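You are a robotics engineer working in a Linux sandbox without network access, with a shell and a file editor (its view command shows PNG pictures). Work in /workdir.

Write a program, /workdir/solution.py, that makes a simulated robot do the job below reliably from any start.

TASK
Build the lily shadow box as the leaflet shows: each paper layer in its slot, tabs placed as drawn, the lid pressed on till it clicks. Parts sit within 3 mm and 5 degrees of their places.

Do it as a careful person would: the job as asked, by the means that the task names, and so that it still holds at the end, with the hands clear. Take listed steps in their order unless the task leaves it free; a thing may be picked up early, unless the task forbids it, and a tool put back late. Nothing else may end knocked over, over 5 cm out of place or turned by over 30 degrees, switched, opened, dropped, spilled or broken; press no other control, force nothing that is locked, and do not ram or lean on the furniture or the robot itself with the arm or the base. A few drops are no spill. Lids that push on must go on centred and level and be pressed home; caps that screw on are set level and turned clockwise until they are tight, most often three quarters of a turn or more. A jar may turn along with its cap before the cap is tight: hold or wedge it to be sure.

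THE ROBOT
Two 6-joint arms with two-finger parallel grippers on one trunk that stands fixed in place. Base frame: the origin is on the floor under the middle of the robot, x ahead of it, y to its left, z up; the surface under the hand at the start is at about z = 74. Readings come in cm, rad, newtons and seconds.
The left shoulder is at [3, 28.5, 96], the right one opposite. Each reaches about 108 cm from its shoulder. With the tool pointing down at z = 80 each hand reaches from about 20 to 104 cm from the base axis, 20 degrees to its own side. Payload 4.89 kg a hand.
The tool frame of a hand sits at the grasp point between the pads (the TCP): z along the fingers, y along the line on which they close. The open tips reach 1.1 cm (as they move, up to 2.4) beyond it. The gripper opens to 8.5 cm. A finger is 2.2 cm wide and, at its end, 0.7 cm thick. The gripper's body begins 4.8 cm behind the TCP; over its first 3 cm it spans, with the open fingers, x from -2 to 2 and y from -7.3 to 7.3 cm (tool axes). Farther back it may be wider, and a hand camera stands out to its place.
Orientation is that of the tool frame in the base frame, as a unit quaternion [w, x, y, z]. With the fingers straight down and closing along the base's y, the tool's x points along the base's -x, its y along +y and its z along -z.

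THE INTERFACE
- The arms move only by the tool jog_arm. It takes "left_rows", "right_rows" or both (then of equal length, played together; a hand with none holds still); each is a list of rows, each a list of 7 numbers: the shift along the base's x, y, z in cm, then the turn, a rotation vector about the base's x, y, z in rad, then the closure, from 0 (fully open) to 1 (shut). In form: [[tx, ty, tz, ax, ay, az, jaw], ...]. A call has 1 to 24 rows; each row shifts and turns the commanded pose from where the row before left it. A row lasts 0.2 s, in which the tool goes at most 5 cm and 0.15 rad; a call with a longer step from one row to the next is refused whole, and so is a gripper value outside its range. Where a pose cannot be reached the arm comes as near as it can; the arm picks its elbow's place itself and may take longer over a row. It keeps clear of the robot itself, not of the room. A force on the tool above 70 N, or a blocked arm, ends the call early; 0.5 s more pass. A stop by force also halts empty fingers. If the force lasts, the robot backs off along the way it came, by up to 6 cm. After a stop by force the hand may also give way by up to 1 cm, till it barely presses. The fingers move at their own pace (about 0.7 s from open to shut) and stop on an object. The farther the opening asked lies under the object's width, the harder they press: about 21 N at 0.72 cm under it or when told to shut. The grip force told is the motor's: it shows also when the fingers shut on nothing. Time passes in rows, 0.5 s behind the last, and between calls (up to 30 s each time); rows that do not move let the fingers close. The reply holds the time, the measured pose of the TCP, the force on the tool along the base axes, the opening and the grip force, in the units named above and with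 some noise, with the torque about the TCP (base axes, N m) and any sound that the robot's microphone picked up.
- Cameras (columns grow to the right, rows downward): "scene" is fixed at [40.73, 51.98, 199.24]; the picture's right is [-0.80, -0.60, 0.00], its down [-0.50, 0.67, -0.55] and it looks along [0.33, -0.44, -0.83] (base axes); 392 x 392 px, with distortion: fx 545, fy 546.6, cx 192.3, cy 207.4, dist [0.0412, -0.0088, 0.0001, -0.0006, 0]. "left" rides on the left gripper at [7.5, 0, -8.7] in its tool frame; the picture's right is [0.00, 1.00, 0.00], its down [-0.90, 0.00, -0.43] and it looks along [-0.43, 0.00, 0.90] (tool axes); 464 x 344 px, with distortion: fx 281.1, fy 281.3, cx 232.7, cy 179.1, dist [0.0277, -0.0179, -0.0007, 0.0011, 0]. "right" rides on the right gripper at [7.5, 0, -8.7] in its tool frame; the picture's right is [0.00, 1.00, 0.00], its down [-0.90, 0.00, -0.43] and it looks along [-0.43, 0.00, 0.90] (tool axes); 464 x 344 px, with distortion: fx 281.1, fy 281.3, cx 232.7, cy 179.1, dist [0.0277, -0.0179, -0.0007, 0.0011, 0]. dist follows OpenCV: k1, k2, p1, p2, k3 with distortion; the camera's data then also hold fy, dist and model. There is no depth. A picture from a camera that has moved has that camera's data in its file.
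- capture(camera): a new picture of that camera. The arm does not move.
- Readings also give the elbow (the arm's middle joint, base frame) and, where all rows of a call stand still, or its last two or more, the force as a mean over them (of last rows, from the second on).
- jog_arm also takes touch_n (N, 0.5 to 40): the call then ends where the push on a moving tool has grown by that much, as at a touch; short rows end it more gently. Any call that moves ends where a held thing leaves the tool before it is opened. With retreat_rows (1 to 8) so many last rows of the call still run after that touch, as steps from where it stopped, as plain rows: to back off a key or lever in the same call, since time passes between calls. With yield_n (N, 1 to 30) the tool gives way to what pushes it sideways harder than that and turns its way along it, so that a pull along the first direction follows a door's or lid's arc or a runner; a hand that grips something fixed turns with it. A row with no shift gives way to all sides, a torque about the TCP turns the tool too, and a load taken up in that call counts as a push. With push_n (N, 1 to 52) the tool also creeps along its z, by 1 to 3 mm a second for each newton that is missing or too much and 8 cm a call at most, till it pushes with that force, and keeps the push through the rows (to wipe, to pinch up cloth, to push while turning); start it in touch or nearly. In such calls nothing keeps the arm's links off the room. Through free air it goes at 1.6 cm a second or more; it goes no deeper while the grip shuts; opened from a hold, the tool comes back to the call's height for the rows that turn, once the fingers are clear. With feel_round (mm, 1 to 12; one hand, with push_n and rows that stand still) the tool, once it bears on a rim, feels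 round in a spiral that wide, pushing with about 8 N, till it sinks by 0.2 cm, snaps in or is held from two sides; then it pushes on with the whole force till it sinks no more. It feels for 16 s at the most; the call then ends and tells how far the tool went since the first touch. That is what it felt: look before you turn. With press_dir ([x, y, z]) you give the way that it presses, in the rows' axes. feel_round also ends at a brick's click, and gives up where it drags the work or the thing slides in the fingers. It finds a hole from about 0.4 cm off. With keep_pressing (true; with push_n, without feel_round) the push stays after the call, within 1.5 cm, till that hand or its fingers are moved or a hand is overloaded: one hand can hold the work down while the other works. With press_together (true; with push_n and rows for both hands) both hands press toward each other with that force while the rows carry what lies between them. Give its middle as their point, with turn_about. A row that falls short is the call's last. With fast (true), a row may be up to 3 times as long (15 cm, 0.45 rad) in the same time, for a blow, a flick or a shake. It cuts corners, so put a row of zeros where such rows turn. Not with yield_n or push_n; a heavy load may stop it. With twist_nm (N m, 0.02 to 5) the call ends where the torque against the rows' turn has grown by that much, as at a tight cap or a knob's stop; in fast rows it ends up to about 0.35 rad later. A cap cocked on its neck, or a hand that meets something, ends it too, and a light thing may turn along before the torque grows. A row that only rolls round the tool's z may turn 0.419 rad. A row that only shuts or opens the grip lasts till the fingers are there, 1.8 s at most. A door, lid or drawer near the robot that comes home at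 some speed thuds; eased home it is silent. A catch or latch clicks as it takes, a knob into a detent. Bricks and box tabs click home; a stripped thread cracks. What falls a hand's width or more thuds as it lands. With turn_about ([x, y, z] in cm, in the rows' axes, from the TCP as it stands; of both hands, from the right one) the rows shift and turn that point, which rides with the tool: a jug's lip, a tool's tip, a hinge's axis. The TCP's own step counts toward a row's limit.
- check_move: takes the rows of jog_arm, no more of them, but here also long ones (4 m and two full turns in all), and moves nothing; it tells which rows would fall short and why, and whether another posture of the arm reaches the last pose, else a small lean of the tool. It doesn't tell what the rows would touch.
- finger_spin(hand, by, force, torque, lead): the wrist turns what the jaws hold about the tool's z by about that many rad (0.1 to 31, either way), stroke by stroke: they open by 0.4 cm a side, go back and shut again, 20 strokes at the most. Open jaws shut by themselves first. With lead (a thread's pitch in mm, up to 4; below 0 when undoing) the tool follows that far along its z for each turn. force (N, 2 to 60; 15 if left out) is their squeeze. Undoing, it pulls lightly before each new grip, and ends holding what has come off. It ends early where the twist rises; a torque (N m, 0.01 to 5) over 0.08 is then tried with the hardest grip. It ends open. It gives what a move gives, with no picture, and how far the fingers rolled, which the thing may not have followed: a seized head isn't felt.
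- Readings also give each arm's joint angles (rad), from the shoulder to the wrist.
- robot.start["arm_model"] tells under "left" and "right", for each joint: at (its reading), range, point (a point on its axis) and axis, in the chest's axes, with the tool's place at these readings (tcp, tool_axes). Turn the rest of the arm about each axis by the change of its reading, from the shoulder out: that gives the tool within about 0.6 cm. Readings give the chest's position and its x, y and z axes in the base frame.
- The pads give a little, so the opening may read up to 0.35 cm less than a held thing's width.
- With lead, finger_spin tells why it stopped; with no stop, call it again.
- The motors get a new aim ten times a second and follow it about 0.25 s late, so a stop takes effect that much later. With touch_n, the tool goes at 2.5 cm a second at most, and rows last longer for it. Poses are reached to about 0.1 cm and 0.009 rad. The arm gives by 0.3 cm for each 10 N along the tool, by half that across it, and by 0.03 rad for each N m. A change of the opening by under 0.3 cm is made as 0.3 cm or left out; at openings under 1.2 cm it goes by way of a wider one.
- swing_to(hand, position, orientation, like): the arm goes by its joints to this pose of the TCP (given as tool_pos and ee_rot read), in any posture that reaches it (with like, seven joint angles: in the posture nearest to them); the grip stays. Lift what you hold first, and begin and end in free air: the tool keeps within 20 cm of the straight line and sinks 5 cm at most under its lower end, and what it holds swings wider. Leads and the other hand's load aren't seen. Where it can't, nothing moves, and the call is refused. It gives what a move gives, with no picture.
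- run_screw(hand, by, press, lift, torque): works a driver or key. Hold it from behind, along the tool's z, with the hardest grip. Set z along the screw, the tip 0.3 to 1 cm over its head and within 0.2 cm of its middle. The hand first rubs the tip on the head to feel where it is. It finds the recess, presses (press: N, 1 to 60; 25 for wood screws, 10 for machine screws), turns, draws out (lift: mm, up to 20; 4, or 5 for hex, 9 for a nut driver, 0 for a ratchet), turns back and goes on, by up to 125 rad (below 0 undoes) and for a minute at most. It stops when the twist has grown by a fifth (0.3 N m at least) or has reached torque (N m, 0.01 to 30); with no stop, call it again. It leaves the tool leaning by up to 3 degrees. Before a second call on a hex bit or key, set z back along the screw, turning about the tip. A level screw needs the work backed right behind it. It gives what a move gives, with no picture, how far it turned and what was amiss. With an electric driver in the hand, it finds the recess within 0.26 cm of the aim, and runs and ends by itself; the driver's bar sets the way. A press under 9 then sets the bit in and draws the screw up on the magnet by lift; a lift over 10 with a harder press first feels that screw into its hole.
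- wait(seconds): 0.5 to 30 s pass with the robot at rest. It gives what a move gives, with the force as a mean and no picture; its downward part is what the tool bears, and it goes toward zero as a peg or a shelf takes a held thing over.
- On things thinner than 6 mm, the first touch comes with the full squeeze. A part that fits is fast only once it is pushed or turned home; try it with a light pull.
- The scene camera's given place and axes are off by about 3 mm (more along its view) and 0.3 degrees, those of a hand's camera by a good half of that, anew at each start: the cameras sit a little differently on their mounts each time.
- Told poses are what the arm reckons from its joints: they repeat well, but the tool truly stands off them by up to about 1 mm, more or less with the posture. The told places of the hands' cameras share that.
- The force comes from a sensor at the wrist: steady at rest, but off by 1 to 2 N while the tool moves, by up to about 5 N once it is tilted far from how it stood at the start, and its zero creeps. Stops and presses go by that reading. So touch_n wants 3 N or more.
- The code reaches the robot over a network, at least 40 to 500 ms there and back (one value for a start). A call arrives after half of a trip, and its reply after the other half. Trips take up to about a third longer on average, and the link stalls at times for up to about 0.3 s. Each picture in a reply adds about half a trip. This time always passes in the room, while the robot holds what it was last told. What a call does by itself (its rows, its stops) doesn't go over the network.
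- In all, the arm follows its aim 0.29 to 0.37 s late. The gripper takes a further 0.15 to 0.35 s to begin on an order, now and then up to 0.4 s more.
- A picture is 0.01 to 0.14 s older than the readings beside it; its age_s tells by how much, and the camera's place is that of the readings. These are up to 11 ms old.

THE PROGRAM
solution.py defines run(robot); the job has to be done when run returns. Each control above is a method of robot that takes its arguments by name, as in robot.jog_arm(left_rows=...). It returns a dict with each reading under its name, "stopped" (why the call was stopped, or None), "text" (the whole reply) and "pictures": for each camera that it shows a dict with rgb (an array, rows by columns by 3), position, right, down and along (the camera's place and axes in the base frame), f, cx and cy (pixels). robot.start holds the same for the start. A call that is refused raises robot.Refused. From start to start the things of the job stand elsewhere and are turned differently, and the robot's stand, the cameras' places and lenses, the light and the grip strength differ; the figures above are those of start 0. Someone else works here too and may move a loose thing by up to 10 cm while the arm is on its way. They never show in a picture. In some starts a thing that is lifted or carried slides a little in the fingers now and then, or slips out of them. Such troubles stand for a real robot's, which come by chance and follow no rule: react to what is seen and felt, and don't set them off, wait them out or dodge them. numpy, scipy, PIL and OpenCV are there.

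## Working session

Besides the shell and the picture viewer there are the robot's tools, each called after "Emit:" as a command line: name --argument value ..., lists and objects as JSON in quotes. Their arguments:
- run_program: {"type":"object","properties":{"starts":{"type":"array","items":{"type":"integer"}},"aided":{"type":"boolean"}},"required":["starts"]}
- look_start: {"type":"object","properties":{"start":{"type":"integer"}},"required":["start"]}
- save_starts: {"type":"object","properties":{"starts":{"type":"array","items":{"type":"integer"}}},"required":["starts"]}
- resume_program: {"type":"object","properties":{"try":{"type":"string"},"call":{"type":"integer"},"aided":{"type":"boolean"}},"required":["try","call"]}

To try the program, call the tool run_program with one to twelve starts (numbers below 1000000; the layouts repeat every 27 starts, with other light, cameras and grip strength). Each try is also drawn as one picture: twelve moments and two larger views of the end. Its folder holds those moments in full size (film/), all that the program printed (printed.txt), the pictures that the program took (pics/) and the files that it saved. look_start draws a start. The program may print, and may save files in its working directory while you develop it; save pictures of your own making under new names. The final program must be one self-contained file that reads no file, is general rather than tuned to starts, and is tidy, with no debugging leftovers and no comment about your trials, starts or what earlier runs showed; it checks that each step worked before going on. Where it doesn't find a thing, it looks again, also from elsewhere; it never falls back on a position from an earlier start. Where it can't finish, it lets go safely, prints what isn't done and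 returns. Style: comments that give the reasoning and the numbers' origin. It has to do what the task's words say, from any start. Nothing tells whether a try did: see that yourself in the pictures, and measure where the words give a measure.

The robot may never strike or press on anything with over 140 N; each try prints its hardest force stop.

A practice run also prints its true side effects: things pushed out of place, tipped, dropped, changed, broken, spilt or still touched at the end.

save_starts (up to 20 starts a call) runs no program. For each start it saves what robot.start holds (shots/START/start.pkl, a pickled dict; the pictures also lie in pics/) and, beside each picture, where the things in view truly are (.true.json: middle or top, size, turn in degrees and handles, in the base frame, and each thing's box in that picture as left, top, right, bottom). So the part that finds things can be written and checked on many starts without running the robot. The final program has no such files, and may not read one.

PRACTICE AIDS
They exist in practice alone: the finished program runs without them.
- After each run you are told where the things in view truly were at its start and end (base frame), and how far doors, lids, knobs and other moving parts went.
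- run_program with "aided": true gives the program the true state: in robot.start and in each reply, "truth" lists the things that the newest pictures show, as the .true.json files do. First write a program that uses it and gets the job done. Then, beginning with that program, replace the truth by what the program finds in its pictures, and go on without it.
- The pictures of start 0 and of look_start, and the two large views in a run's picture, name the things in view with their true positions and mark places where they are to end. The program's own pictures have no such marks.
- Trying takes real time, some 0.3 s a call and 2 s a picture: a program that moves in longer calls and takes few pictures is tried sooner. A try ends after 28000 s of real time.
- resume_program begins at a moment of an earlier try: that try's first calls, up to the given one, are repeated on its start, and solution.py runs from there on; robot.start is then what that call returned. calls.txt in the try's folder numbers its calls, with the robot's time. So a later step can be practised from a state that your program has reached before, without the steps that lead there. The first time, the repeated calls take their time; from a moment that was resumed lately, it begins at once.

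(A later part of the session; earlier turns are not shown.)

View /workdir/view/scenes0.png

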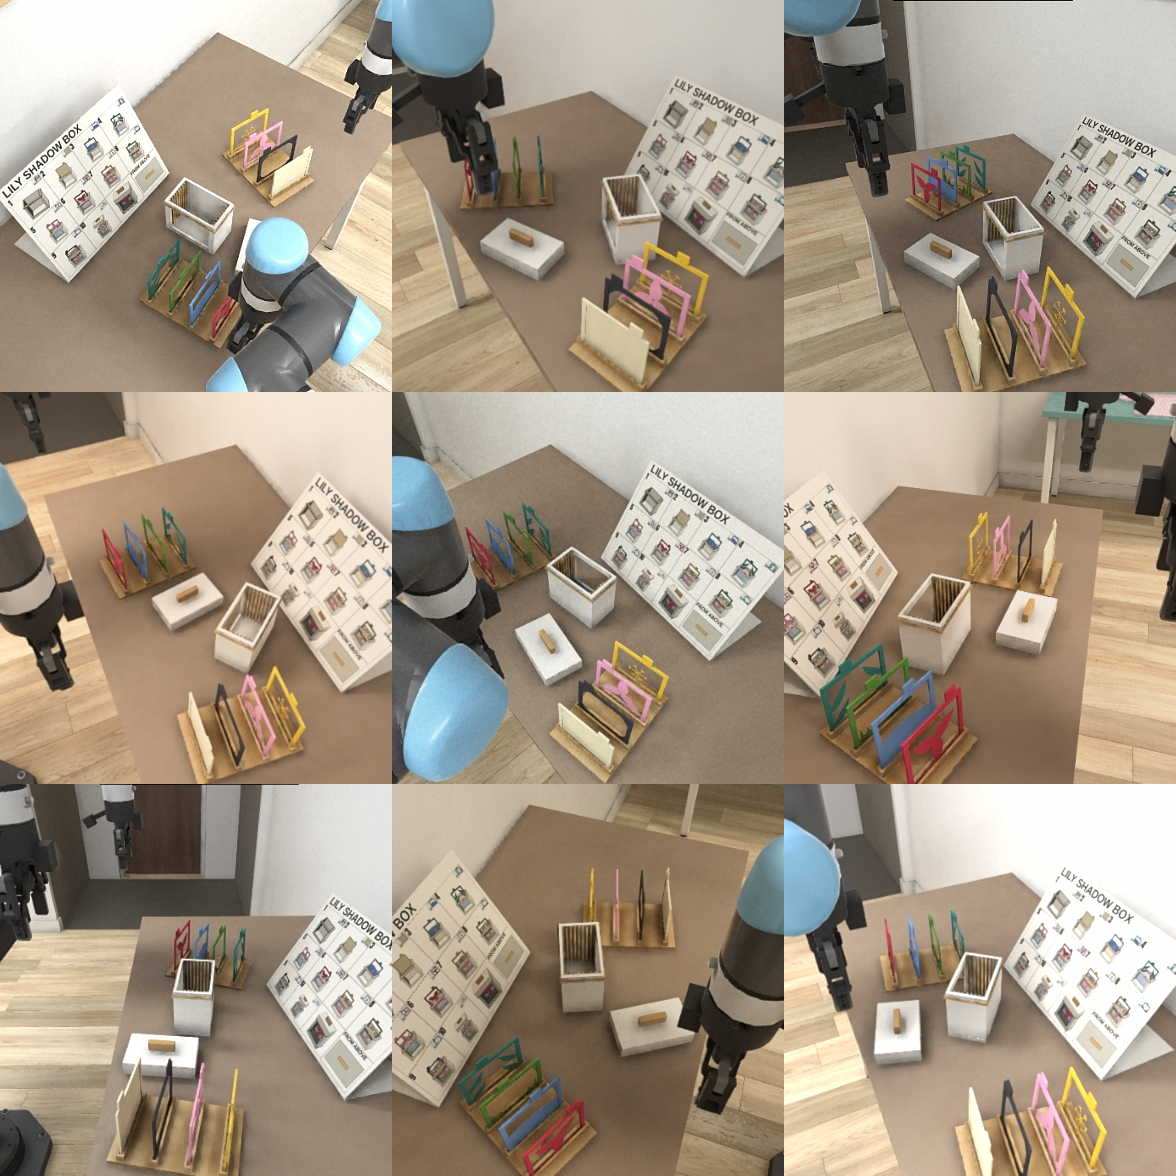

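View /workdir/view/scenes1.png

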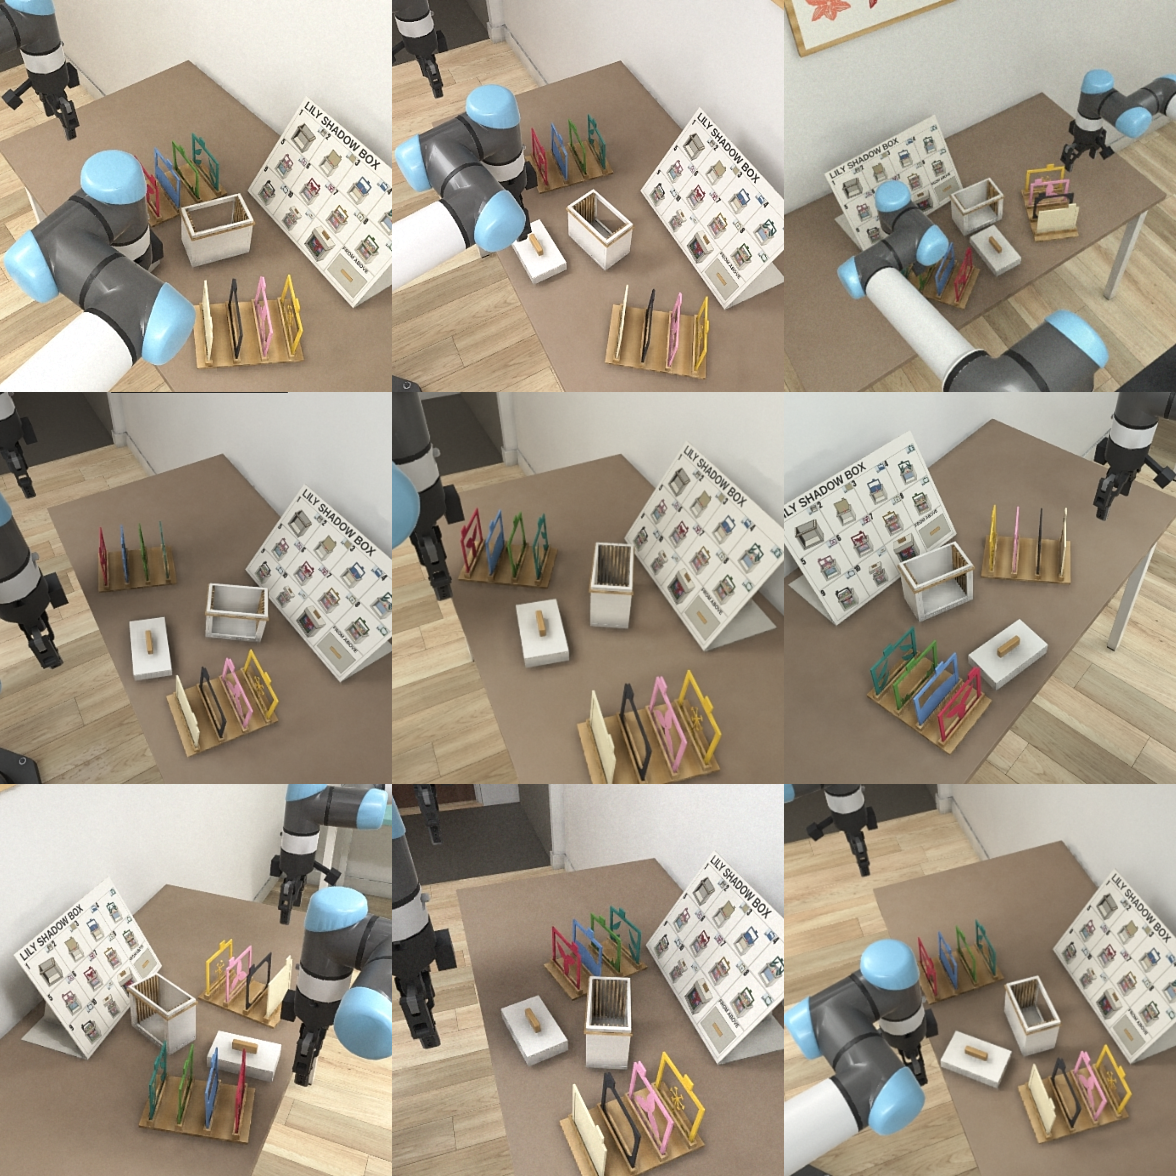

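View /workdir/view/scenes2.png

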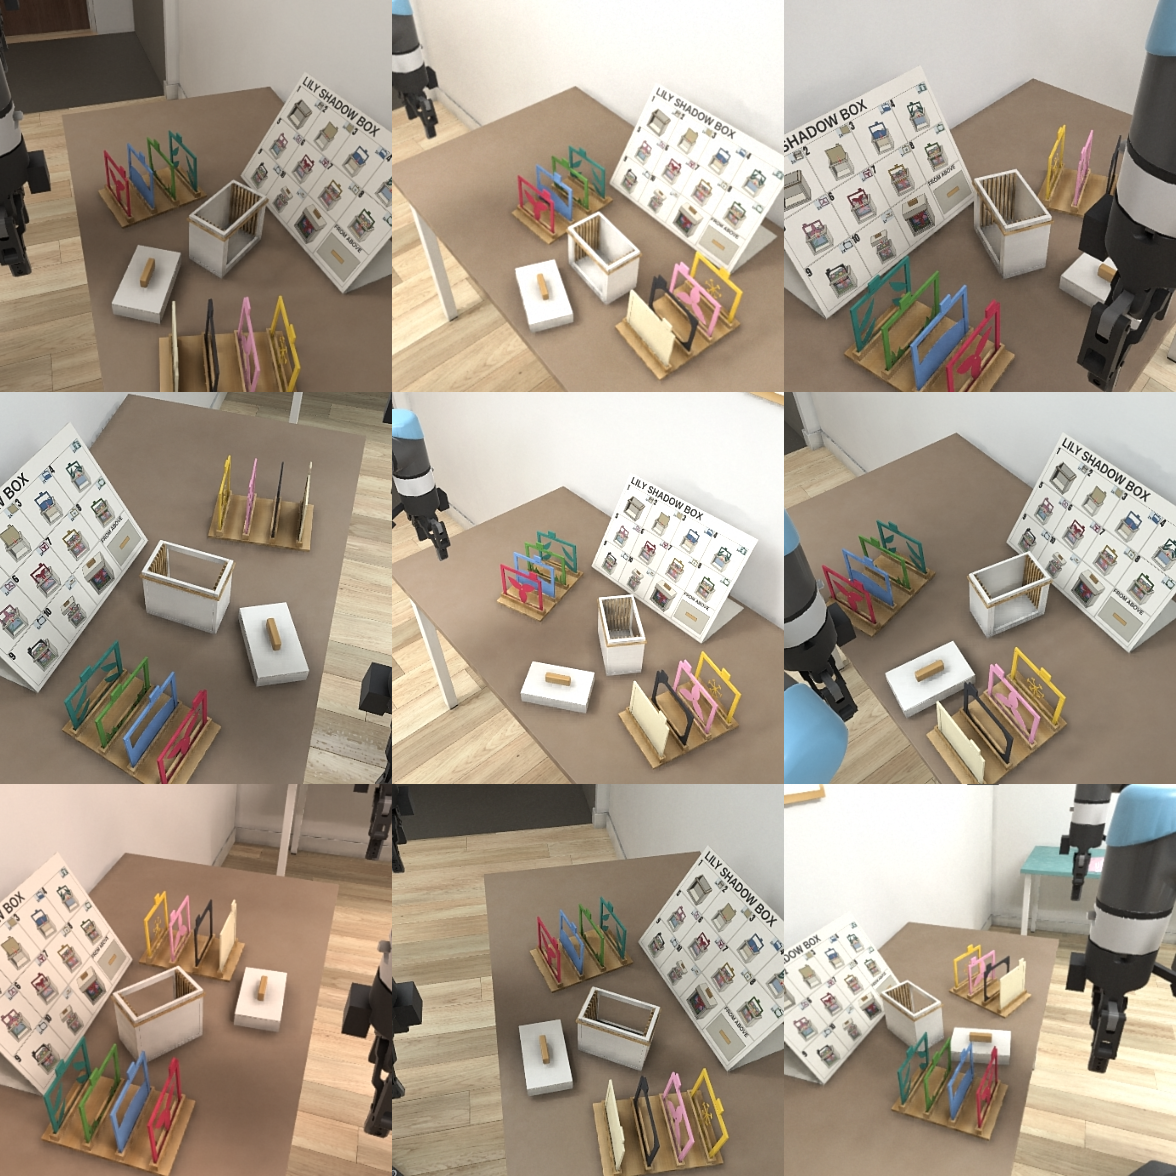

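```bash
cd /workdir; cat > dev/survey2.py <<'E'
import json,pickle,numpy as np,cv2,sys
for s in range(27):
    d=pickle.load(open(f'shots/{s}/start.pkl','rb'))
    T={}
    for ss in (s,s+27):
      if ss<40:
       for c in ['scene','left','right']:
        for t in json.load(open(f'shots/{ss}/pics/000_{c}.true.json'))['things']:
            T[t['name']]=t
    am=d['arm_model']
    def r(n,side): 
        c=T[n]['centre']; b=am[side]['point'][0]
        return np.hypot(c[0]-b[0],c[1]-b[1])
    print(s,d['chest position'],am['left']['point'][0],'box',T['shadow box']['centre'][:2],T['shadow box']['yaw'],'rL %.0f rR %.0f'%(r('shadow box','left'),r('shadow box','right')),'teal',T['teal paper layer']['centre'][:2],T['teal paper layer']['yaw'],'%.0f'%r('teal paper layer','left'),'yellow',T['yellow paper layer']['centre'][:2],T['yellow paper layer']['yaw'],'%.0f'%r('yellow paper layer','right'))
for s in range(0,40,4):
    d=pickle.load(open(f'shots/{s}/start.pkl','rb'))
    print(s,[(c,p['rgb'].shape,p['f']) for c,p in d['pictures'].items()],d['left_tool_pos'],d['right_tool_pos'])
E
python dev/survey2.py; python -c "
import cv2,scipy,numpy;print(cv2.__version__,scipy.__version__,numpy.__version__)
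import matplotlib"
```

```text
0 [0.02, -0.02, 96.01] [6.0, 42.0, 0.0] box [85.3, -9.5] -177.0 rL 95 rR 86 teal [82.5, 8.1] -85.0 84 yellow [90.7, -40.4] -106.0 85
1 [0.0, -0.01, 95.99] [6.0, 42.0, 0.0] box [89.9, -4.8] -112.0 rL 96 rR 92 teal [83.0, 23.1] -118.0 79 yellow [85.4, -24.2] -74.0 81
2 [-0.02, -0.01, 95.98] [6.0, 42.0, 0.0] box [86.7, 1.5] -95.0 rL 90 rR 92 teal [91.9, 37.3] -71.0 86 yellow [83.3, -23.5] -98.0 79
3 [0.01, -0.0, 96.0] [6.0, 42.0, 0.0] box [91.9, -7.2] -143.0 rL 99 rR 93 teal [87.4, 26.5] -85.0 83 yellow [89.5, -27.4] -96.0 85
4 [-0.01, -0.01, 95.99] [6.0, 42.0, 0.0] box [88.8, 2.2] 97.0 rL 92 rR 94 teal [92.2, 25.9] -95.0 88 yellow [82.8, -24.1] -80.0 79
5 [-0.01, -0.01, 96.0] [6.0, 42.0, 0.0] box [88.6, -4.5] 84.0 rL 95 rR 91 teal [96.2, 15.7] -111.0 94 yellow [88.0, -35.8] -94.0 82
6 [0.01, 0.01, 96.0] [6.0, 42.0, 0.0] box [77.3, -3.2] 84.0 rL 84 rR 81 teal [90.4, 15.9] -109.0 88 yellow [82.8, -40.0] -101.0 77
7 [0.0, 0.0, 96.02] [6.0, 42.0, 0.0] box [88.2, -5.6] 113.0 rL 95 rR 90 teal [95.0, 24.0] -116.0 91 yellow [92.0, -24.5] -73.0 88
8 [-0.01, -0.0, 96.0] [6.0, 42.0, 0.0] box [85.1, 15.0] -129.0 rL 84 rR 97 teal [89.7, 36.1] -100.0 84 yellow [88.4, -21.8] -101.0 85
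9 [0.01, 0.0, 95.99] [6.0, 42.0, 0.0] box [87.4, 5.0] 162.0 rL 89 rR 94 teal [98.7, 24.4] -96.0 94 yellow [86.1, -22.7] -122.0 82
10 [0.0, -0.0, 96.02] [6.0, 42.0, 0.0] box [83.5, -8.5] 103.0 rL 93 rR 84 teal [97.5, 19.3] -97.0 94 yellow [90.0, -44.8] -127.0 84
11 [0.02, 0.01, 95.99] [6.0, 42.0, 0.0] box [88.1, -5.4] -95.0 rL 95 rR 90 teal [82.4, 23.7] -55.0 79 yellow [83.9, -31.4] -116.0 79
12 [0.01, -0.01, 95.99] [6.0, 42.0, 0.0] box [96.5, -7.7] -33.0 rL 103 rR 97 teal [88.7, 20.5] -109.0 85 yellow [91.1, -27.6] -96.0 86
13 [-0.01, -0.01, 96.01] [6.0, 42.0, 0.0] box [92.6, 5.3] 60.0 rL 94 rR 99 teal [82.2, 24.2] -122.0 78 yellow [90.8, -32.2] -101.0 85
14 [-0.02, 0.01, 95.99] [6.0, 42.0, 0.0] box [91.9, 4.0] -113.0 rL 94 rR 97 teal [84.2, 27.1] -88.0 80 yellow [89.6, -15.5] -58.0 88
15 [-0.01, -0.01, 96.01] [6.0, 42.0, 0.0] box [91.7, -2.4] 156.0 rL 97 rR 94 teal [82.1, 18.6] -77.0 80 yellow [85.7, -25.4] -99.0 81
16 [0.0, -0.01, 95.99] [6.0, 42.0, 0.0] box [83.8, -6.7] 69.0 rL 92 rR 85 teal [97.7, 19.9] -76.0 94 yellow [89.6, -28.3] -84.0 85
17 [-0.02, -0.0, 95.99] [6.0, 42.0, 0.0] box [88.9, 4.0] 87.0 rL 91 rR 95 teal [86.2, 29.3] -88.0 81 yellow [99.3, -19.7] -94.0 96
18 [0.01, 0.01, 96.02] [6.0, 42.0, 0.0] box [88.7, -0.1] 34.0 rL 93 rR 93 teal [85.4, 24.4] -76.0 81 yellow [88.0, -30.2] -102.0 83
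19 [-0.0, 0.01, 96.01] [6.0, 42.0, 0.0] box [81.9, -1.2] -93.0 rL 87 rR 86 teal [97.1, 23.3] -85.0 93 yellow [94.9, -23.0] -94.0 91
20 [0.01, -0.01, 95.99] [6.0, 42.0, 0.0] box [90.6, -6.2] 151.0 rL 97 rR 92 teal [93.9, 22.9] -84.0 90 yellow [94.3, -27.4] -70.0 89
21 [-0.0, 0.0, 96.0] [6.0, 42.0, 0.0] box [86.7, 2.9] -4.0 rL 90 rR 92 teal [94.8, 28.3] -105.0 90 yellow [87.0, -25.0] -84.0 83
22 [0.01, -0.0, 96.0] [6.0, 42.0, 0.0] box [89.2, 6.6] 57.0 rL 90 rR 96 teal [96.7, 41.5] -72.0 91 yellow [94.3, -19.4] -104.0 91
23 [0.01, -0.02, 96.0] [6.0, 42.0, 0.0] box [97.6, -2.9] -12.0 rL 102 rR 100 teal [86.9, 23.3] -74.0 83 yellow [86.5, -23.5] -91.0 83
24 [0.01, -0.0, 96.0] [6.0, 42.0, 0.0] box [87.8, 11.4] 51.0 rL 87 rR 98 teal [96.4, 32.4] -90.0 91 yellow [99.0, -17.0] -90.0 96
25 [0.01, -0.01, 95.98] [6.0, 42.0, 0.0] box [89.5, 6.1] 149.0 rL 91 rR 96 teal [94.9, 35.5] -75.0 89 yellow [101.9, -15.7] -93.0 99
26 [0.01, 0.0, 95.99] [6.0, 42.0, 0.0] box [92.3, 5.3] -30.0 rL 94 rR 98 teal [83.4, 23.6] -93.0 80 yellow [85.0, -23.1] -113.0 81
0 [('scene', (392, 392, 3), 545.0), ('right', (344, 464, 3), 281.1), ('left', (344, 464, 3), 281.1)] [53.09, 17.79, 110.24] [61.43, -35.31, 111.18]
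4 [('scene', (392, 392, 3), 405.5), ('right', (344, 464, 3), 281.1), ('left', (344, 464, 3), 281.1)] [57.97, 39.86, 105.76] [53.48, -16.7, 110.14]
8 [('scene', (392, 392, 3), 453.3), ('right', (344, 464, 3), 281.1), ('left', (344, 464, 3), 281.1)] [58.5, 42.68, 102.57] [55.85, -4.05, 108.98]
12 [('scene', (392, 392, 3), 388.4), ('right', (344, 464, 3), 281.1), ('left', (344, 464, 3), 281.1)] [60.11, 25.83, 112.19] [54.1, -14.62, 112.17]
16 [('scene', (392, 392, 3), 451.9), ('right', (344, 464, 3), 281.1), ('left', (344, 464, 3), 281.1)] [57.24, 26.78, 112.42] [51.79, -21.47, 108.57]
20 [('scene', (392, 392, 3), 545.0), ('right', (344, 464, 3), 281.1), ('left', (344, 464, 3), 281.1)] [54.45, 27.32, 111.5] [67.77, -32.82, 103.68]
24 [('scene', (392, 392, 3), 484.1), ('right', (344, 464, 3), 281.1), ('left', (344, 464, 3), 281.1)] [51.58, 39.6, 107.73] [54.9, -11.16, 111.26]
28 [('scene', (392, 392, 3), 545.0), ('right', (344, 464, 3), 281.1), ('left', (344, 464, 3), 281.1)] [48.16, 28.73, 110.84] [66.85, -29.02, 105.59]
32 [('scene', (392, 392, 3), 514.1), ('right', (344, 464, 3), 281.1), ('left', (344, 464, 3), 281.1)] [56.49, 21.57, 106.12] [50.49, -24.39, 107.56]
36 [('scene', (392, 392, 3), 408.8), ('right', (344, 464, 3), 281.1), ('left', (344, 464, 3), 281.1)] [65.91, 37.89, 102.6] [55.21, -9.46, 109.69]
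4.12.0 1.16.1 2.3.5Traceback (most recent call last):
  File "<string>", line 3, in <module>
    import matplotlib
ModuleNotFoundError: No module named 'matplotlib'
```

```bash
cd /workdir; cat > dev/base.py <<'E'
import numpy as np, cv2, pickle
from scipy.spatial.transform import Rotation as Rot
np.set_printoptions(precision=3, suppress=True, linewidth=160)
def unit(v):
    v=np.asarray(v,float); return v/np.linalg.norm(v)
def qR(q): return Rot.from_quat([q[1],q[2],q[3],q[0]]).as_matrix()
def Rq(R):
    x,y,z,w=Rot.from_matrix(R).as_quat(); return [float(w),float(x),float(y),float(z)]
def rv(v): return Rot.from_rotvec(v).as_matrix()
def frame(z,y):
    z=unit(z); y=np.asarray(y,float); y=unit(y-z*(y@z)); return np.column_stack([np.cross(y,z),y,z])
CAM_POS=np.array([7.5,0,-8.7]); CAM_R=np.column_stack([[0,1,0],[-0.9023,0,-0.4311],[-0.4311,0,0.9023]])
def cam_pose(eye,target,right):
    """tool pose that puts the camera at eye looking at target"""
    a=unit(np.array(target,float)-eye); r=np.array(right,float); r=unit(r-a*(r@a)); d=np.cross(a,r)
    R=np.column_stack([r,d,a])@CAM_R.T
    return np.array(eye,float)-R@CAM_POS,R
class Bot:
    def __init__(s,robot):
        s.r=robot; s.last=robot.start; s.jaw={'left':0.,'right':0.}; s.n=0; s.shots=[]
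    def pose(s,h): return np.array(s.last[h+'_tool_pos']),qR(s.last[h+'_ee_rot'])
    def jog(s,h,rows,**k):
        s.last=s.r.jog_arm(**{h+'_rows':[[float(x) for x in r] for r in rows]},**k); return s.last
    def move(s,h,p,R=None,jaw=None,step=4.0,rstep=0.13,**k):
        p0,R0=s.pose(h)
        if R is None: R=R0
        if jaw is not None: s.jaw[h]=jaw
        d=np.array(p,float)-p0; w=Rot.from_matrix(R@R0.T).as_rotvec()
        n=int(max(1,np.ceil(np.linalg.norm(d)/step),np.ceil(np.linalg.norm(w)/rstep)))
        rows=[list(d/n)+list(w/n)+[s.jaw[h]]]*n
        for i in range(0,n,24):
            s.jog(h,rows[i:i+24],**k)
            if s.last['stopped']: print('stopped',s.last['stopped']); break
        p1,R1=s.pose(h)
        print(h,'move',np.array(p),'err',p1-p,'%.3f'%np.linalg.norm(Rot.from_matrix(R@R1.T).as_rotvec()),np.array(s.last[h+'_joint angles']),np.array(s.last[h+'_contact_force']))
    def shot(s,c,tag=''):
        r=s.r.capture(camera=c); p=r['pictures'][c]
        s.shots.append(dict(p,cam=c,tag=tag,truth=r.get('truth'),read={k:v for k,v in s.last.items() if k not in('pictures','text','arm_model','truth')})); return p
    def save(s): pickle.dump(s.shots,open('shots.pkl','wb'))
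E
cat > dev/e1.py <<'E'
def run(robot):
    b=Bot(robot)
    print(robot.start.get('truth'))
    h='left'
    b.move(h,[60,25,115])
    for eye,tg in [([75,5,122],[115,0,88]),([88,2,118],[115,0,88])]:
        p,R=cam_pose(np.array(eye,float),tg,[0,1,0])
        b.move(h,p,R); b.shot(h)
    print(b.last['text'])
    b.shot('scene')
    b.save()
E
cat dev/base.py dev/e1.py > solution.py
```

```text
(no output)
```

Emit:
run_program --starts '[0]' --aided true

```text
start 0: the program ran to its end; ended at 6 s after 6 calls; force stops 0; side effects: none; picture: runs/004_start0/film.png
truly, at the start (base frame, cm): shadow box middle [85.3, -9.5, 80.4], turned -177.0 degrees; black paper layer middle [79.2, -37.0, 81.6], turned -106.0 degrees; green paper layer middle [76.6, 7.6, 81.6], turned -85.0 degrees; yellow paper layer middle [90.7, -40.4, 81.6], turned -106.0 degrees; red paper layer middle [65.0, 6.5, 81.6], turned -85.0 degrees; pink paper layer middle [84.9, -38.7, 81.6], turned -106.0 degrees; teal paper layer middle [82.5, 8.1, 81.6], turned -85.0 degrees; blue paper layer middle [71.0, 7.1, 81.6], turned -85.0 degrees; cream paper layer middle [73.4, -35.3, 81.6], turned -106.0 degrees; shadow box lid middle [68.2, -13.0, 76.9], turned -69.0 degrees; slotted rack middle [81.8, -37.7, 75.1], turned -106.0 degrees; slotted rack middle [73.8, 7.3, 75.1], turned -85.0 degrees
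truly, at the end (base frame, cm): shadow box middle [85.3, -9.5, 80.4], turned -177.0 degrees; black paper layer middle [79.2, -37.0, 81.6], turned -106.0 degrees; green paper layer middle [76.6, 7.6, 81.6], turned -85.0 degrees; yellow paper layer middle [90.7, -40.4, 81.6], turned -106.0 degrees; red paper layer middle [65.0, 6.5, 81.6], turned -85.0 degrees; pink paper layer middle [84.9, -38.7, 81.6], turned -106.0 degrees; teal paper layer middle [82.5, 8.1, 81.6], turned -85.0 degrees; blue paper layer middle [71.0, 7.1, 81.6], turned -85.0 degrees; cream paper layer middle [73.4, -35.3, 81.6], turned -106.0 degrees; shadow box lid middle [68.2, -13.0, 76.9], turned -69.0 degrees; leaflet middle [112.0, 2.2, 87.3], turned -88.0 degrees; slotted rack middle [81.8, -37.7, 75.1], turned -106.0 degrees; slotted rack middle [73.8, 7.3, 75.1], turned -85.0 degrees
[90.7, -40.4, 81.6], 'size': [13.2, 0.4, 13.6], 'yaw': -106.0, 'tilt': 2, 'foot_top_z': [74.8, 88.4]}, {'name': 'red paper layer', 'centre': [65.0, 6.5, 81.6], 'size': [13.2, 0.4, 13.6], 'yaw': -85.0, 'tilt': 2, 'foot_top_z': [74.8, 88.4]}, {'name': 'pink paper layer', 'centre': [84.9, -38.7, 81.6], 'size': [13.2, 0.4, 13.6], 'yaw': -106.0, 'tilt': 2, 'foot_top_z': [74.8, 88.4]}, {'name': 'teal paper layer', 'centre': [82.5, 8.1, 81.6], 'size': [13.2, 0.4, 13.6], 'yaw': -85.0, 'tilt': 2, 'foot_top_z': [74.8, 88.4]}, {'name': 'blue paper layer', 'centre': [71.0, 7.1, 81.6], 'size': [13.2, 0.4, 13.6], 'yaw': -85.0, 'tilt': 2, 'foot_top_z': [74.8, 88.4]}, {'name': 'cream paper layer', 'centre': [73.4, -35.3, 81.6], 'size': [13.2, 0.4, 13.6], 'yaw': -106.0, 'tilt': 2, 'foot_top_z': [74.8, 88.4]}, {'name': 'shadow box lid', 'centre': [68.2, -13.0, 76.9], 'size': [15.7, 9.5, 5.8], 'yaw': -69.0, 'tilt': 0, 'foot_top_z':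 [74.0, 79.8]}, {'name': 'slotted rack', 'centre': [81.8, -37.7, 75.1], 'size': [15.0, 23.0, 2.2], 'yaw': -106.0, 'tilt': 0, 'foot_top_z': [74.0, 76.2]}, {'name': 'slotted rack', 'centre': [73.8, 7.3, 75.1], 'size': [15.0, 23.0, 2.2], 'yaw': -85.0, 'tilt': 0, 'foot_top_z': [74.0, 76.2]}]
left move [ 60  25 115] err [ 0.   -0.02 -0.03] 0.002 [0.065 0.138 0.    1.403 1.539 1.569 0.065] [-0.3 -0.8 -0.3]
left move [ 85.36    3.949 117.153] err [-0.02  -0.079 -0.013] 0.003 [0.305 0.778 0.    0.567 1.772 1.611 0.236] [ 0.1 -1.6  0.5]
left move [ 97.648   1.451 111.79 ] err [-8.738  1.879  3.75 ] 0.104 [0.302 1.058 0.    0.058 1.503 1.614 0.244] [ 0.3 -0.9  0.7]
time_s: 5.8
left_tool_pos: [88.91, 3.33, 115.54]
left_ee_rot: [0.192, 0.024, 0.981, -0.031]
left_contact_force: [0.3, -0.9, 0.7]
left_moment: [0.13, 0.04, 0.04]
left_grip_width: 8.51
left_grasp_force: 0.0
left_joint angles: [0.302, 1.058, 0.0, 0.058, 1.503, 1.614, 0.244]
left_elbow: [41.21, 30.31, 116.91]
left hand out of reach, approached as far as the arm can: row 2 (row 2: joint 3 at its end (1 is at the shoulder); short by 2.9 cm and 0.035 rad)
right_tool_pos: [61.43, -35.27, 111.18]
right_ee_rot: [0.0, 0.0, 1.0, 0.0]
right_contact_force: [0.2, 0.0, -0.4]
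right_moment: [0.0, 0.03, 0.0]
right_grip_width: 8.51
right_grasp_force: 0.0
right_joint angles: [-0.12, 0.12, 0.0, 1.522, 1.642, 1.571, -0.12]
right_elbow: [11.1, -41.91, 138.2]
left joints allow a turn about the tool's z of: [3.142, -2.793]
chest position: [0.02, -0.02, 96.01]
chest axes: [[1.0, 0.0, 0.0], [0.0, 1.0, 0.0], [0.0, 0.0, 1.0]]
```

```bash
cd /workdir; ls -R runs/004_start0; cat runs/004_start0/calls.txt
```

```text
runs/004_start0:
calls.txt
film
film.png
pics
printed.txt
shots.pkl
solution.py

runs/004_start0/film:
00_0s.png
01_0s.png
02_6s.png
03_6s.png
04_6s.png
05_6s.png
06_6s.png
07_6s.png
08_6s.png
09_6s.png
10_6s.png
11_6s.png

runs/004_start0/pics:
000_left.json
000_left.png
000_right.json
000_right.png
000_scene.json
000_scene.png
003_left.json
003_left.png
006_left.json
006_left.png
007_scene.json
007_scene.png
1 1.4 s jog_arm
2 4.1 s jog_arm
3 4.3 s capture
4 5.8 s jog_arm
5 6.0 s capture
6 6.3 s capture
```

```bash
cd /workdir; cat > dev/mont.py <<'E'
import sys,cv2,numpy as np
# usage: mont.py out scale cols files...
out,sc,cols=sys.argv[1],float(sys.argv[2]),int(sys.argv[3]); ims=[cv2.imread(f) for f in sys.argv[4:]]
ims=[cv2.resize(i,None,fx=sc,fy=sc,interpolation=cv2.INTER_CUBIC if sc>=1 else cv2.INTER_AREA) for i in ims]
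H=max(i.shape[0] for i in ims);W=max(i.shape[1] for i in ims)
rows=(len(ims)+cols-1)//cols
o=np.zeros((rows*H,cols*W,3),np.uint8)
for k,i in enumerate(ims):
    i=i.copy(); cv2.putText(i,sys.argv[4+k].split('/')[-1][:-4],(2,12),0,0.4,(0,0,255),1)
    o[k//cols*H:k//cols*H+i.shape[0],k%cols*W:k%cols*W+i.shape[1]]=i
cv2.imwrite(out,o)
E
python dev/mont.py view/a.png 1.5 2 runs/004_start0/pics/003_left.png runs/004_start0/pics/006_left.png
```

```text
(no output)
```

View /workdir/view/a.png

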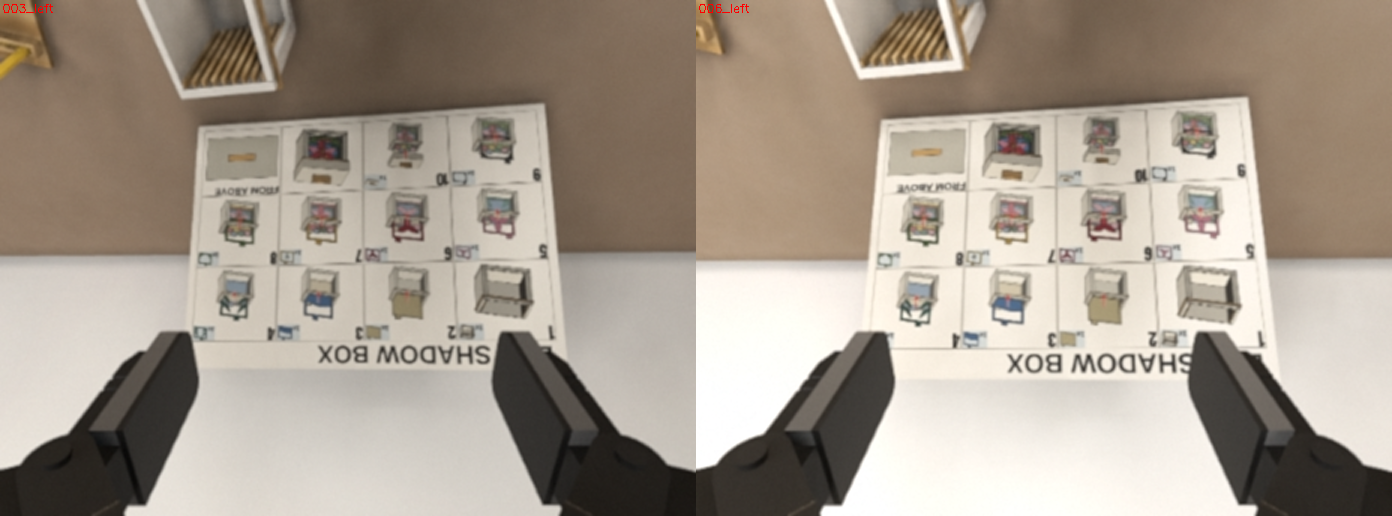

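```bash
cd /workdir; python -c "
import pickle
S=pickle.load(open('runs/004_start0/shots.pkl','rb'))
for s in S: print([t for t in s['truth'] if t['name']=='leaflet'])
"
cat > dev/kin.py <<'E'
class Arm:
    J=[0,1,3,4,5,6]
    def __init__(s,start,h):
        m=start['arm_model'][h]; c=np.array(start['chest position'])
        s.at=np.array(m['at'])[s.J]; s.rng=np.array(m['range'])[s.J]
        s.pt=np.array(m['point'])[s.J]+c; s.ax=np.array([unit(a) for a in np.array(m['axis'])[s.J]])
        s.tcp=np.array(m['tcp'])+c
        u,_,v=np.linalg.svd(np.array(m['tool_axes']).T); s.R=u@v
    def fk(s,q,full=False):
        R=np.eye(3); t=np.zeros(3); P=[];A=[]
        for i in range(6):
            P.append(R@s.pt[i]+t); A.append(R@s.ax[i])
            Ri=rv(s.ax[i]*(q[i]-s.at[i])); t=t+R@(s.pt[i]-Ri@s.pt[i]); R=R@Ri
        if full: return R@s.tcp+t,R@s.R,np.array(P),np.array(A)
        return R@s.tcp+t,R@s.R
    def ik(s,p,R,q,it=60):
        q=np.array(q,float)
        for _ in range(it):
            p0,R0,P,A=s.fk(q,True)
            e=np.r_[(p-p0)/30,Rot.from_matrix(R@R0.T).as_rotvec()]
            if np.linalg.norm(e)<1e-4: return q,True
            Jm=np.vstack([np.cross(A,p0-P).T/30,A.T])
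            dq=Jm.T@np.linalg.solve(Jm@Jm.T+1e-4*np.eye(6),e)
            dq*=min(1,0.4/np.abs(dq).max())
            q=np.clip(q+dq,s.rng[:,0],s.rng[:,1])
        return q,False
E
cat > dev/t1.py <<'E'
exec(open('dev/base.py').read()); exec(open('dev/kin.py').read())
st=pickle.load(open('shots/0/start.pkl','rb'))
A=Arm(st,'left')
print(A.fk([0.302,1.058,0.058,1.503,1.614,0.244])[0], '88.91, 3.33, 115.54')
print(A.fk([0.305,0.778,0.567,1.772,1.611,0.236])[0], '85.34 3.87 117.14')
for h in ('left','right'):
  A=Arm(st,h)
  for eye in [(92,10,104),(96,10,102),(99,10,100),(96,-6,102),(96,2,96)]:
    for rt in ([0,-1,0],[0,1,0]):
      p,R=cam_pose(np.array(eye,float),np.array(eye)+[20,0,-14],rt)
      q0=A.at.copy()
      if rt[1]<0: q0[5]=2.5
      q,ok=A.ik(p,R,q0); print(h,eye,rt,p,ok,q)
E
python dev/t1.py
```

```text
[{'name': 'leaflet', 'centre': [112.0, 2.2, 87.3], 'size': [42.0, 19.3, 26.5], 'yaw': -88.0, 'tilt': 0, 'foot_top_z': [74.0, 100.5]}]
[{'name': 'leaflet', 'centre': [112.0, 2.2, 87.3], 'size': [42.0, 19.3, 26.5], 'yaw': -88.0, 'tilt': 0, 'foot_top_z': [74.0, 100.5]}]
[{'name': 'leaflet', 'centre': [112.0, 2.2, 87.3], 'size': [42.0, 19.3, 26.5], 'yaw': -88.0, 'tilt': 0, 'foot_top_z': [74.0, 100.5]}]
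[ 88.881   3.229 115.467] 88.91, 3.33, 115.54
[ 85.42    3.957 117.197] 85.34 3.87 117.14
left (92, 10, 104) [0, -1, 0] [99.35  10.    95.173] False [0.255 1.24  0.882 3.522 1.823 3.054]
left (92, 10, 104) [0, 1, 0] [102.81   10.    100.116] False [0.212 1.112 0.368 1.985 1.675 0.185]
left (96, 10, 102) [0, -1, 0] [103.35   10.     93.173] False [0.243 1.385 0.621 3.407 1.81  3.054]
left (96, 10, 102) [0, 1, 0] [106.81   10.     98.116] False [0.203 1.43  0.435 1.693 1.67  0.177]
left (99, 10, 100) [0, -1, 0] [106.35   10.     91.173] False [0.234 1.563 0.294 3.257 1.801 3.054]
left (99, 10, 100) [0, 1, 0] [109.81   10.     96.116] False [0.197 1.62  0.035 1.463 1.667 0.171]
left (96, -6, 102) [0, -1, 0] [103.35   -6.     93.173] False [0.421 1.669 0.035 3.058 1.967 3.054]
left (96, -6, 102) [0, 1, 0] [106.81   -6.     98.116] False [ 0.361  1.955  0.035 -0.202  1.745  0.317]
left (96, 2, 96) [0, -1, 0] [103.35    2.     87.173] False [0.331 1.513 0.502 3.412 1.873 3.054]
left (96, 2, 96) [0, 1, 0] [106.81    2.     92.116] False [0.285 1.601 0.035 1.608 1.709 0.249]
right (92, 10, 104) [0, -1, 0] [99.35  10.    95.173] False [0.485 1.685 0.435 2.999 2.039 3.054]
right (92, 10, 104) [0, 1, 0] [102.81   10.    100.116] False [0.415 1.422 0.035 1.43  1.77  0.366]
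right (96, 10, 102) [0, -1, 0] [103.35   10.     93.173] False [0.46  1.734 0.435 2.943 1.999 3.054]
right (96, 10, 102) [0, 1, 0] [106.81   10.     98.116] False [ 0.399  1.093  1.524 -1.152  1.765  0.353]
right (99, 10, 100) [0, -1, 0] [106.35   10.     91.173] False [0.441 1.858 0.035 2.857 1.961 3.054]
right (99, 10, 100) [0, 1, 0] [109.81   10.     96.116] False [ 0.388  1.11   1.481 -1.152  1.758  0.344]
right (96, -6, 102) [0, -1, 0] [103.35   -6.     93.173] False [0.291 1.456 0.468 3.323 1.858 3.054]
right (96, -6, 102) [0, 1, 0] [106.81   -6.     98.116] False [0.245 1.099 0.314 1.914 1.69  0.214]
right (96, 2, 96) [0, -1, 0] [103.35    2.     87.173] False [0.38  1.735 0.435 3.131 1.934 3.054]
right (96, 2, 96) [0, 1, 0] [106.81    2.     92.116] False [0.324 1.593 0.035 1.551 1.728 0.284]
```

```bash
cd /workdir; cat > dev/kin.py <<'E'
SIDE={'left':1.,'right':-1.}
def ik(h,p,R,flip=1):
    """joint angles (6) and reach margin in cm"""
    sg=SIDE[h]; z=R[:,2]; W=np.asarray(p,float)-24.2*z-np.array([6,42*sg,96.])
    rho=np.hypot(W[0],W[1]); r=np.sqrt(max(rho**2-13.4**2,1e-6))
    phi=np.arctan2(W[1],W[0])+sg*np.arctan2(13.4,r)
    er=np.array([np.cos(phi),np.sin(phi),0]); n=np.array([-np.sin(phi),np.cos(phi),0])
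    u=flip*unit(np.cross(z,n))
    th=np.arctan2(u@er,u[2])
    a,b=r-10*(u@er),W[2]-10*u[2]; d=np.hypot(a,b)
    c=np.clip((d*d-42.5**2-39.2**2)/(2*42.5*39.2),-1,1); q3=np.arccos(c)
    q1=np.arctan2(a,b)-np.arctan2(39.2*np.sin(q3),42.5+39.2*np.cos(q3))
    q4=q1+q3+np.pi/2-th
    if q4>4.76: q4-=2*np.pi
    z0=np.cross(n,u)
    s5=np.arctan2(np.cross(z0,z)@u,z0@z)
    q5=np.pi/2+sg*s5
    s6=np.arctan2(np.cross(-u,R[:,0])@z,-u@R[:,0])
    return np.array([-sg*phi,q1,q3,q4,q5,-sg*s6]),81.7-d
E
cat > dev/t1.py <<'E'
exec(open('dev/base.py').read()); exec(open('dev/kin.py').read())
for s in (0,1):
  st=pickle.load(open(f'shots/{s}/start.pkl','rb'))
  for h in SIDE: print(ik(h,st[h+'_tool_pos'],qR(st[h+'_ee_rot'])),st[h+'_joint angles'])
print(ik('left',[88.91,3.33,115.54],qR([0.192,0.024,0.981,-0.031])),[0.302, 1.058, 0.0, 0.058, 1.503, 1.614, 0.244])
for h in ('left','right'):
  for eye in [(92,10,104),(96,10,102),(99,10,100),(96,-6,102),(96,2,96)]:
    for rt in ([0,-1,0],):
      p,R=cam_pose(np.array(eye,float),np.array(eye)+[20,0,-14],rt)
      print(h,eye,rt,p,*ik(h,p,R))
E
python dev/t1.py
```

```text
(array([0.219, 0.053, 1.619, 1.671, 1.57 , 0.219]), np.float64(25.287860123199387)) [0.218, 0.054, 0.0, 1.62, 1.672, 1.571, 0.218]
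(array([-0.122,  0.12 ,  1.522,  1.643,  1.571, -0.122]), np.float64(22.501538571929522)) [-0.122, 0.12, 0.0, 1.522, 1.642, 1.571, -0.12]
(array([0.011, 0.073, 1.57 , 1.642, 1.571, 0.009]), np.float64(23.8457758176976)) [0.01, 0.073, 0.0, 1.569, 1.641, 1.571, 0.009]
(array([0.271, 0.107, 1.52 , 1.625, 1.57 , 0.271]), np.float64(22.432195640882973)) [0.271, 0.106, 0.0, 1.52, 1.627, 1.571, 0.271]
(array([0.301, 1.06 , 0.053, 1.502, 1.615, 0.244]), np.float64(0.028413523380720562)) [0.302, 1.058, 0.0, 0.058, 1.503, 1.614, 0.244]
left (92, 10, 104) [0, -1, 0] [99.35  10.    95.173] [ 0.256  1.24   0.881  3.521  1.823 -3.099] 7.780482696355648
left (96, 10, 102) [0, -1, 0] [103.35   10.     93.173] [ 0.243  1.386  0.62   3.407  1.81  -3.101] 3.885954566226232
left (99, 10, 100) [0, -1, 0] [106.35   10.     91.173] [ 0.234  1.564  0.291  3.256  1.801 -3.102] 0.8616075907906549
left (96, -6, 102) [0, -1, 0] [103.35   -6.     93.173] [ 0.425  1.673  0.     3.063  1.99  -3.067] -3.6832639702838463
left (96, 2, 96) [0, -1, 0] [103.35    2.     87.173] [ 0.338  1.751  0.     3.147  1.904 -3.084] -0.4680763129026957
right (92, 10, 104) [0, -1, 0] [99.35  10.    95.173] [ 0.487  1.65   0.     3.035  2.051 -3.055] -2.4554270292437366
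right (96, 10, 102) [0, -1, 0] [103.35   10.     93.173] [ 0.466  1.67   0.     3.057  2.03  -3.059] -5.91274286812228
right (99, 10, 100) [0, -1, 0] [106.35   10.     91.173] [ 0.452  1.689  0.     3.077  2.016 -3.062] -8.620629297875169
right (96, -6, 102) [0, -1, 0] [103.35   -6.     93.173] [ 0.291  1.457  0.467  3.322  1.858 -3.092] 2.2157187042915467
right (96, 2, 96) [0, -1, 0] [103.35    2.     87.173] [ 0.382  1.746  0.     3.14   1.948 -3.076] -2.4172412753659955
```

```bash
cd /workdir; cat > dev/e1.py <<'E'
def swing(b,h,p,R):
    q,m=ik(h,p,R); like=[float(x) for x in np.insert(q,2,0)]
    try:
        b.last=b.r.swing_to(hand=h,position=[float(x) for x in p],orientation=Rq(R),like=like)
    except Exception as e: print('refused',e,q,m); return
    print('swing',p,b.pose(h)[0],q,m,b.last[h+'_joint angles'],b.last['stopped'])
def run(robot):
    b=Bot(robot)
    for h,ys in (('left',(17,8)),('right',(-12,-4))):
        s=SIDE[h]
        b.move(h,[60,25*s,118])
        first=True
        for y in ys:
          for eye,tg in [([99,y,106],[115,y,94]),([97,y,104],[110,y,85])]:
            eye=np.array(eye,float)
            for k in range(20):
                p,R=cam_pose(eye,tg,[0.,-1,0.25*s])
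                q,m=ik(h,p,R)
                if m>1 : break
                eye+=0.7*unit(eye-tg)
            if first: swing(b,h,p+[-8,0,8],R); first=False
            b.move(h,p,R); b.shot(h)
        b.move(h,b.pose(h)[0]+[-20,s*25,15])
    b.save()
E
cat dev/base.py dev/kin.py dev/e1.py > solution.py
```

```text
(no output)
```

Emit:
run_program --starts '[0]' --aided true

```text
start 0: the program ran to its end; ended at 32 s after 22 calls; force stops 0; side effects: none; picture: runs/005_start0/film.png
truly, at the start (base frame, cm): shadow box middle [85.3, -9.5, 80.4], turned -177.0 degrees; black paper layer middle [79.2, -37.0, 81.6], turned -106.0 degrees; green paper layer middle [76.6, 7.6, 81.6], turned -85.0 degrees; yellow paper layer middle [90.7, -40.4, 81.6], turned -106.0 degrees; red paper layer middle [65.0, 6.5, 81.6], turned -85.0 degrees; pink paper layer middle [84.9, -38.7, 81.6], turned -106.0 degrees; teal paper layer middle [82.5, 8.1, 81.6], turned -85.0 degrees; blue paper layer middle [71.0, 7.1, 81.6], turned -85.0 degrees; cream paper layer middle [73.4, -35.3, 81.6], turned -106.0 degrees; shadow box lid middle [68.2, -13.0, 76.9], turned -69.0 degrees; slotted rack middle [81.8, -37.7, 75.1], turned -106.0 degrees; slotted rack middle [73.8, 7.3, 75.1], turned -85.0 degrees
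truly, at the end (base frame, cm): shadow box middle [85.2, -9.4, 80.4], turned -176.0 degrees; black paper layer middle [79.2, -37.0, 81.6], turned -106.0 degrees; green paper layer middle [76.6, 7.6, 81.6], turned -85.0 degrees; yellow paper layer middle [90.7, -40.4, 81.6], turned -106.0 degrees; red paper layer middle [65.0, 6.5, 81.6], turned -85.0 degrees; pink paper layer middle [84.9, -38.7, 81.6], turned -106.0 degrees; teal paper layer middle [82.5, 8.1, 81.6], turned -85.0 degrees; blue paper layer middle [71.0, 7.1, 81.6], turned -85.0 degrees; cream paper layer middle [73.4, -35.3, 81.6], turned -106.0 degrees; shadow box lid middle [68.2, -13.0, 76.9], turned -69.0 degrees; slotted rack middle [81.8, -37.7, 75.1], turned -106.0 degrees
left move [ 60.  25. 118.] err [ 0.04 -0.04  0.  ] 0.002 [0.066 0.143 0.    1.321 1.463 1.569 0.065] [-0.7 -0.5  0. ]
swing [ 98.092  16.408 104.984] [ 98.08  16.4  105.07] [ 0.201  1.009  1.054  3.421  1.852 -2.921] 11.06872744033194 [0.201, 0.99, 0.0, 0.569, -0.227, -1.852, 0.223] None
left move [106.092  16.408  96.984] err [-2.762  0.052  2.506] 0.002 [ 0.187  1.337  0.     0.021 -0.426 -1.836  0.218] [ 0.2 -1.1  3.1]
left move [100.793  16.578  93.166] err [ 1.987 -0.038  5.144] 0.287 [ 0.185  1.326  0.     0.049 -0.452 -1.826  0.218] [ 1.9 -1.3  2.5]
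left move [104.972   7.408  97.824] err [-2.282  8.822  0.436] 0.045 [ 0.188  1.339  0.     0.023 -0.466 -1.829  0.218] [ 1.1 -1.3  2.9]
left move [100.793   7.578  93.166] err [1.787 8.292 4.924] 0.280 [ 0.19   1.328  0.     0.049 -0.454 -1.826  0.211] [ 0.5 -1.5  2.8]
left move [ 82.58  40.87 113.09] err [-0.04  0.05  0.  ] 0.004 [-0.202  0.372  0.     1.372 -0.084 -1.445  0.117] [ 0.7 -1.9  1.9]
right move [ 60. -25. 118.] err [-0.04  0.03  0.01] 0.003 [0.068 0.141 0.    1.325 1.466 1.573 0.068] [-0.1 -0.3 -0.4]
refused it found no way there; nothing moved [ 0.267  1.059  0.952  3.364  1.917 -2.906] 9.070213142227828
right move [106.092 -11.408  96.984] err [ 0.108 -0.012  0.226] 0.007 [ 0.243  1.433  0.     0.384  3.175  1.901 -2.911] [-1.5 -0.2 -0.4]
right move [100.793 -11.578  93.166] err [-0.003 -0.022 -0.106] 0.003 [ 0.239  1.147  0.     0.867  3.039  1.834 -2.892] [-1.2  0.2  0. ]
right move [102.732  -3.408  99.504] err [-0.012  0.008 -0.114] 0.010 [ 0.346  1.405  0.     0.375  3.117  1.991 -2.883] [-1.  -0.1  0. ]
right move [100.793  -3.578  93.166] err [ 0.087 -0.012  0.044] 0.011 [ 0.335  1.258  0.     0.634  2.908  1.922 -2.841] [-1.5  0.   0.4]
right move [ 80.88 -28.59 108.21] err [-0.04 -0.07  0.07] 0.003 [ 0.026  0.428  0.     1.773  3.252  1.653 -3.002] [-1.4  0.3 -0.4]
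```

```bash
cd /workdir; cat > dev/rot.py <<'E'
import sys,cv2,glob
fs=sorted(glob.glob(sys.argv[1]+'/pics/*_right.png'))[1:]
print(fs)
E
python dev/mont.py view/a.png 1.7 2 $(ls runs/005_start0/pics/*_right.png | tail -4)
```

```text
(no output)
```

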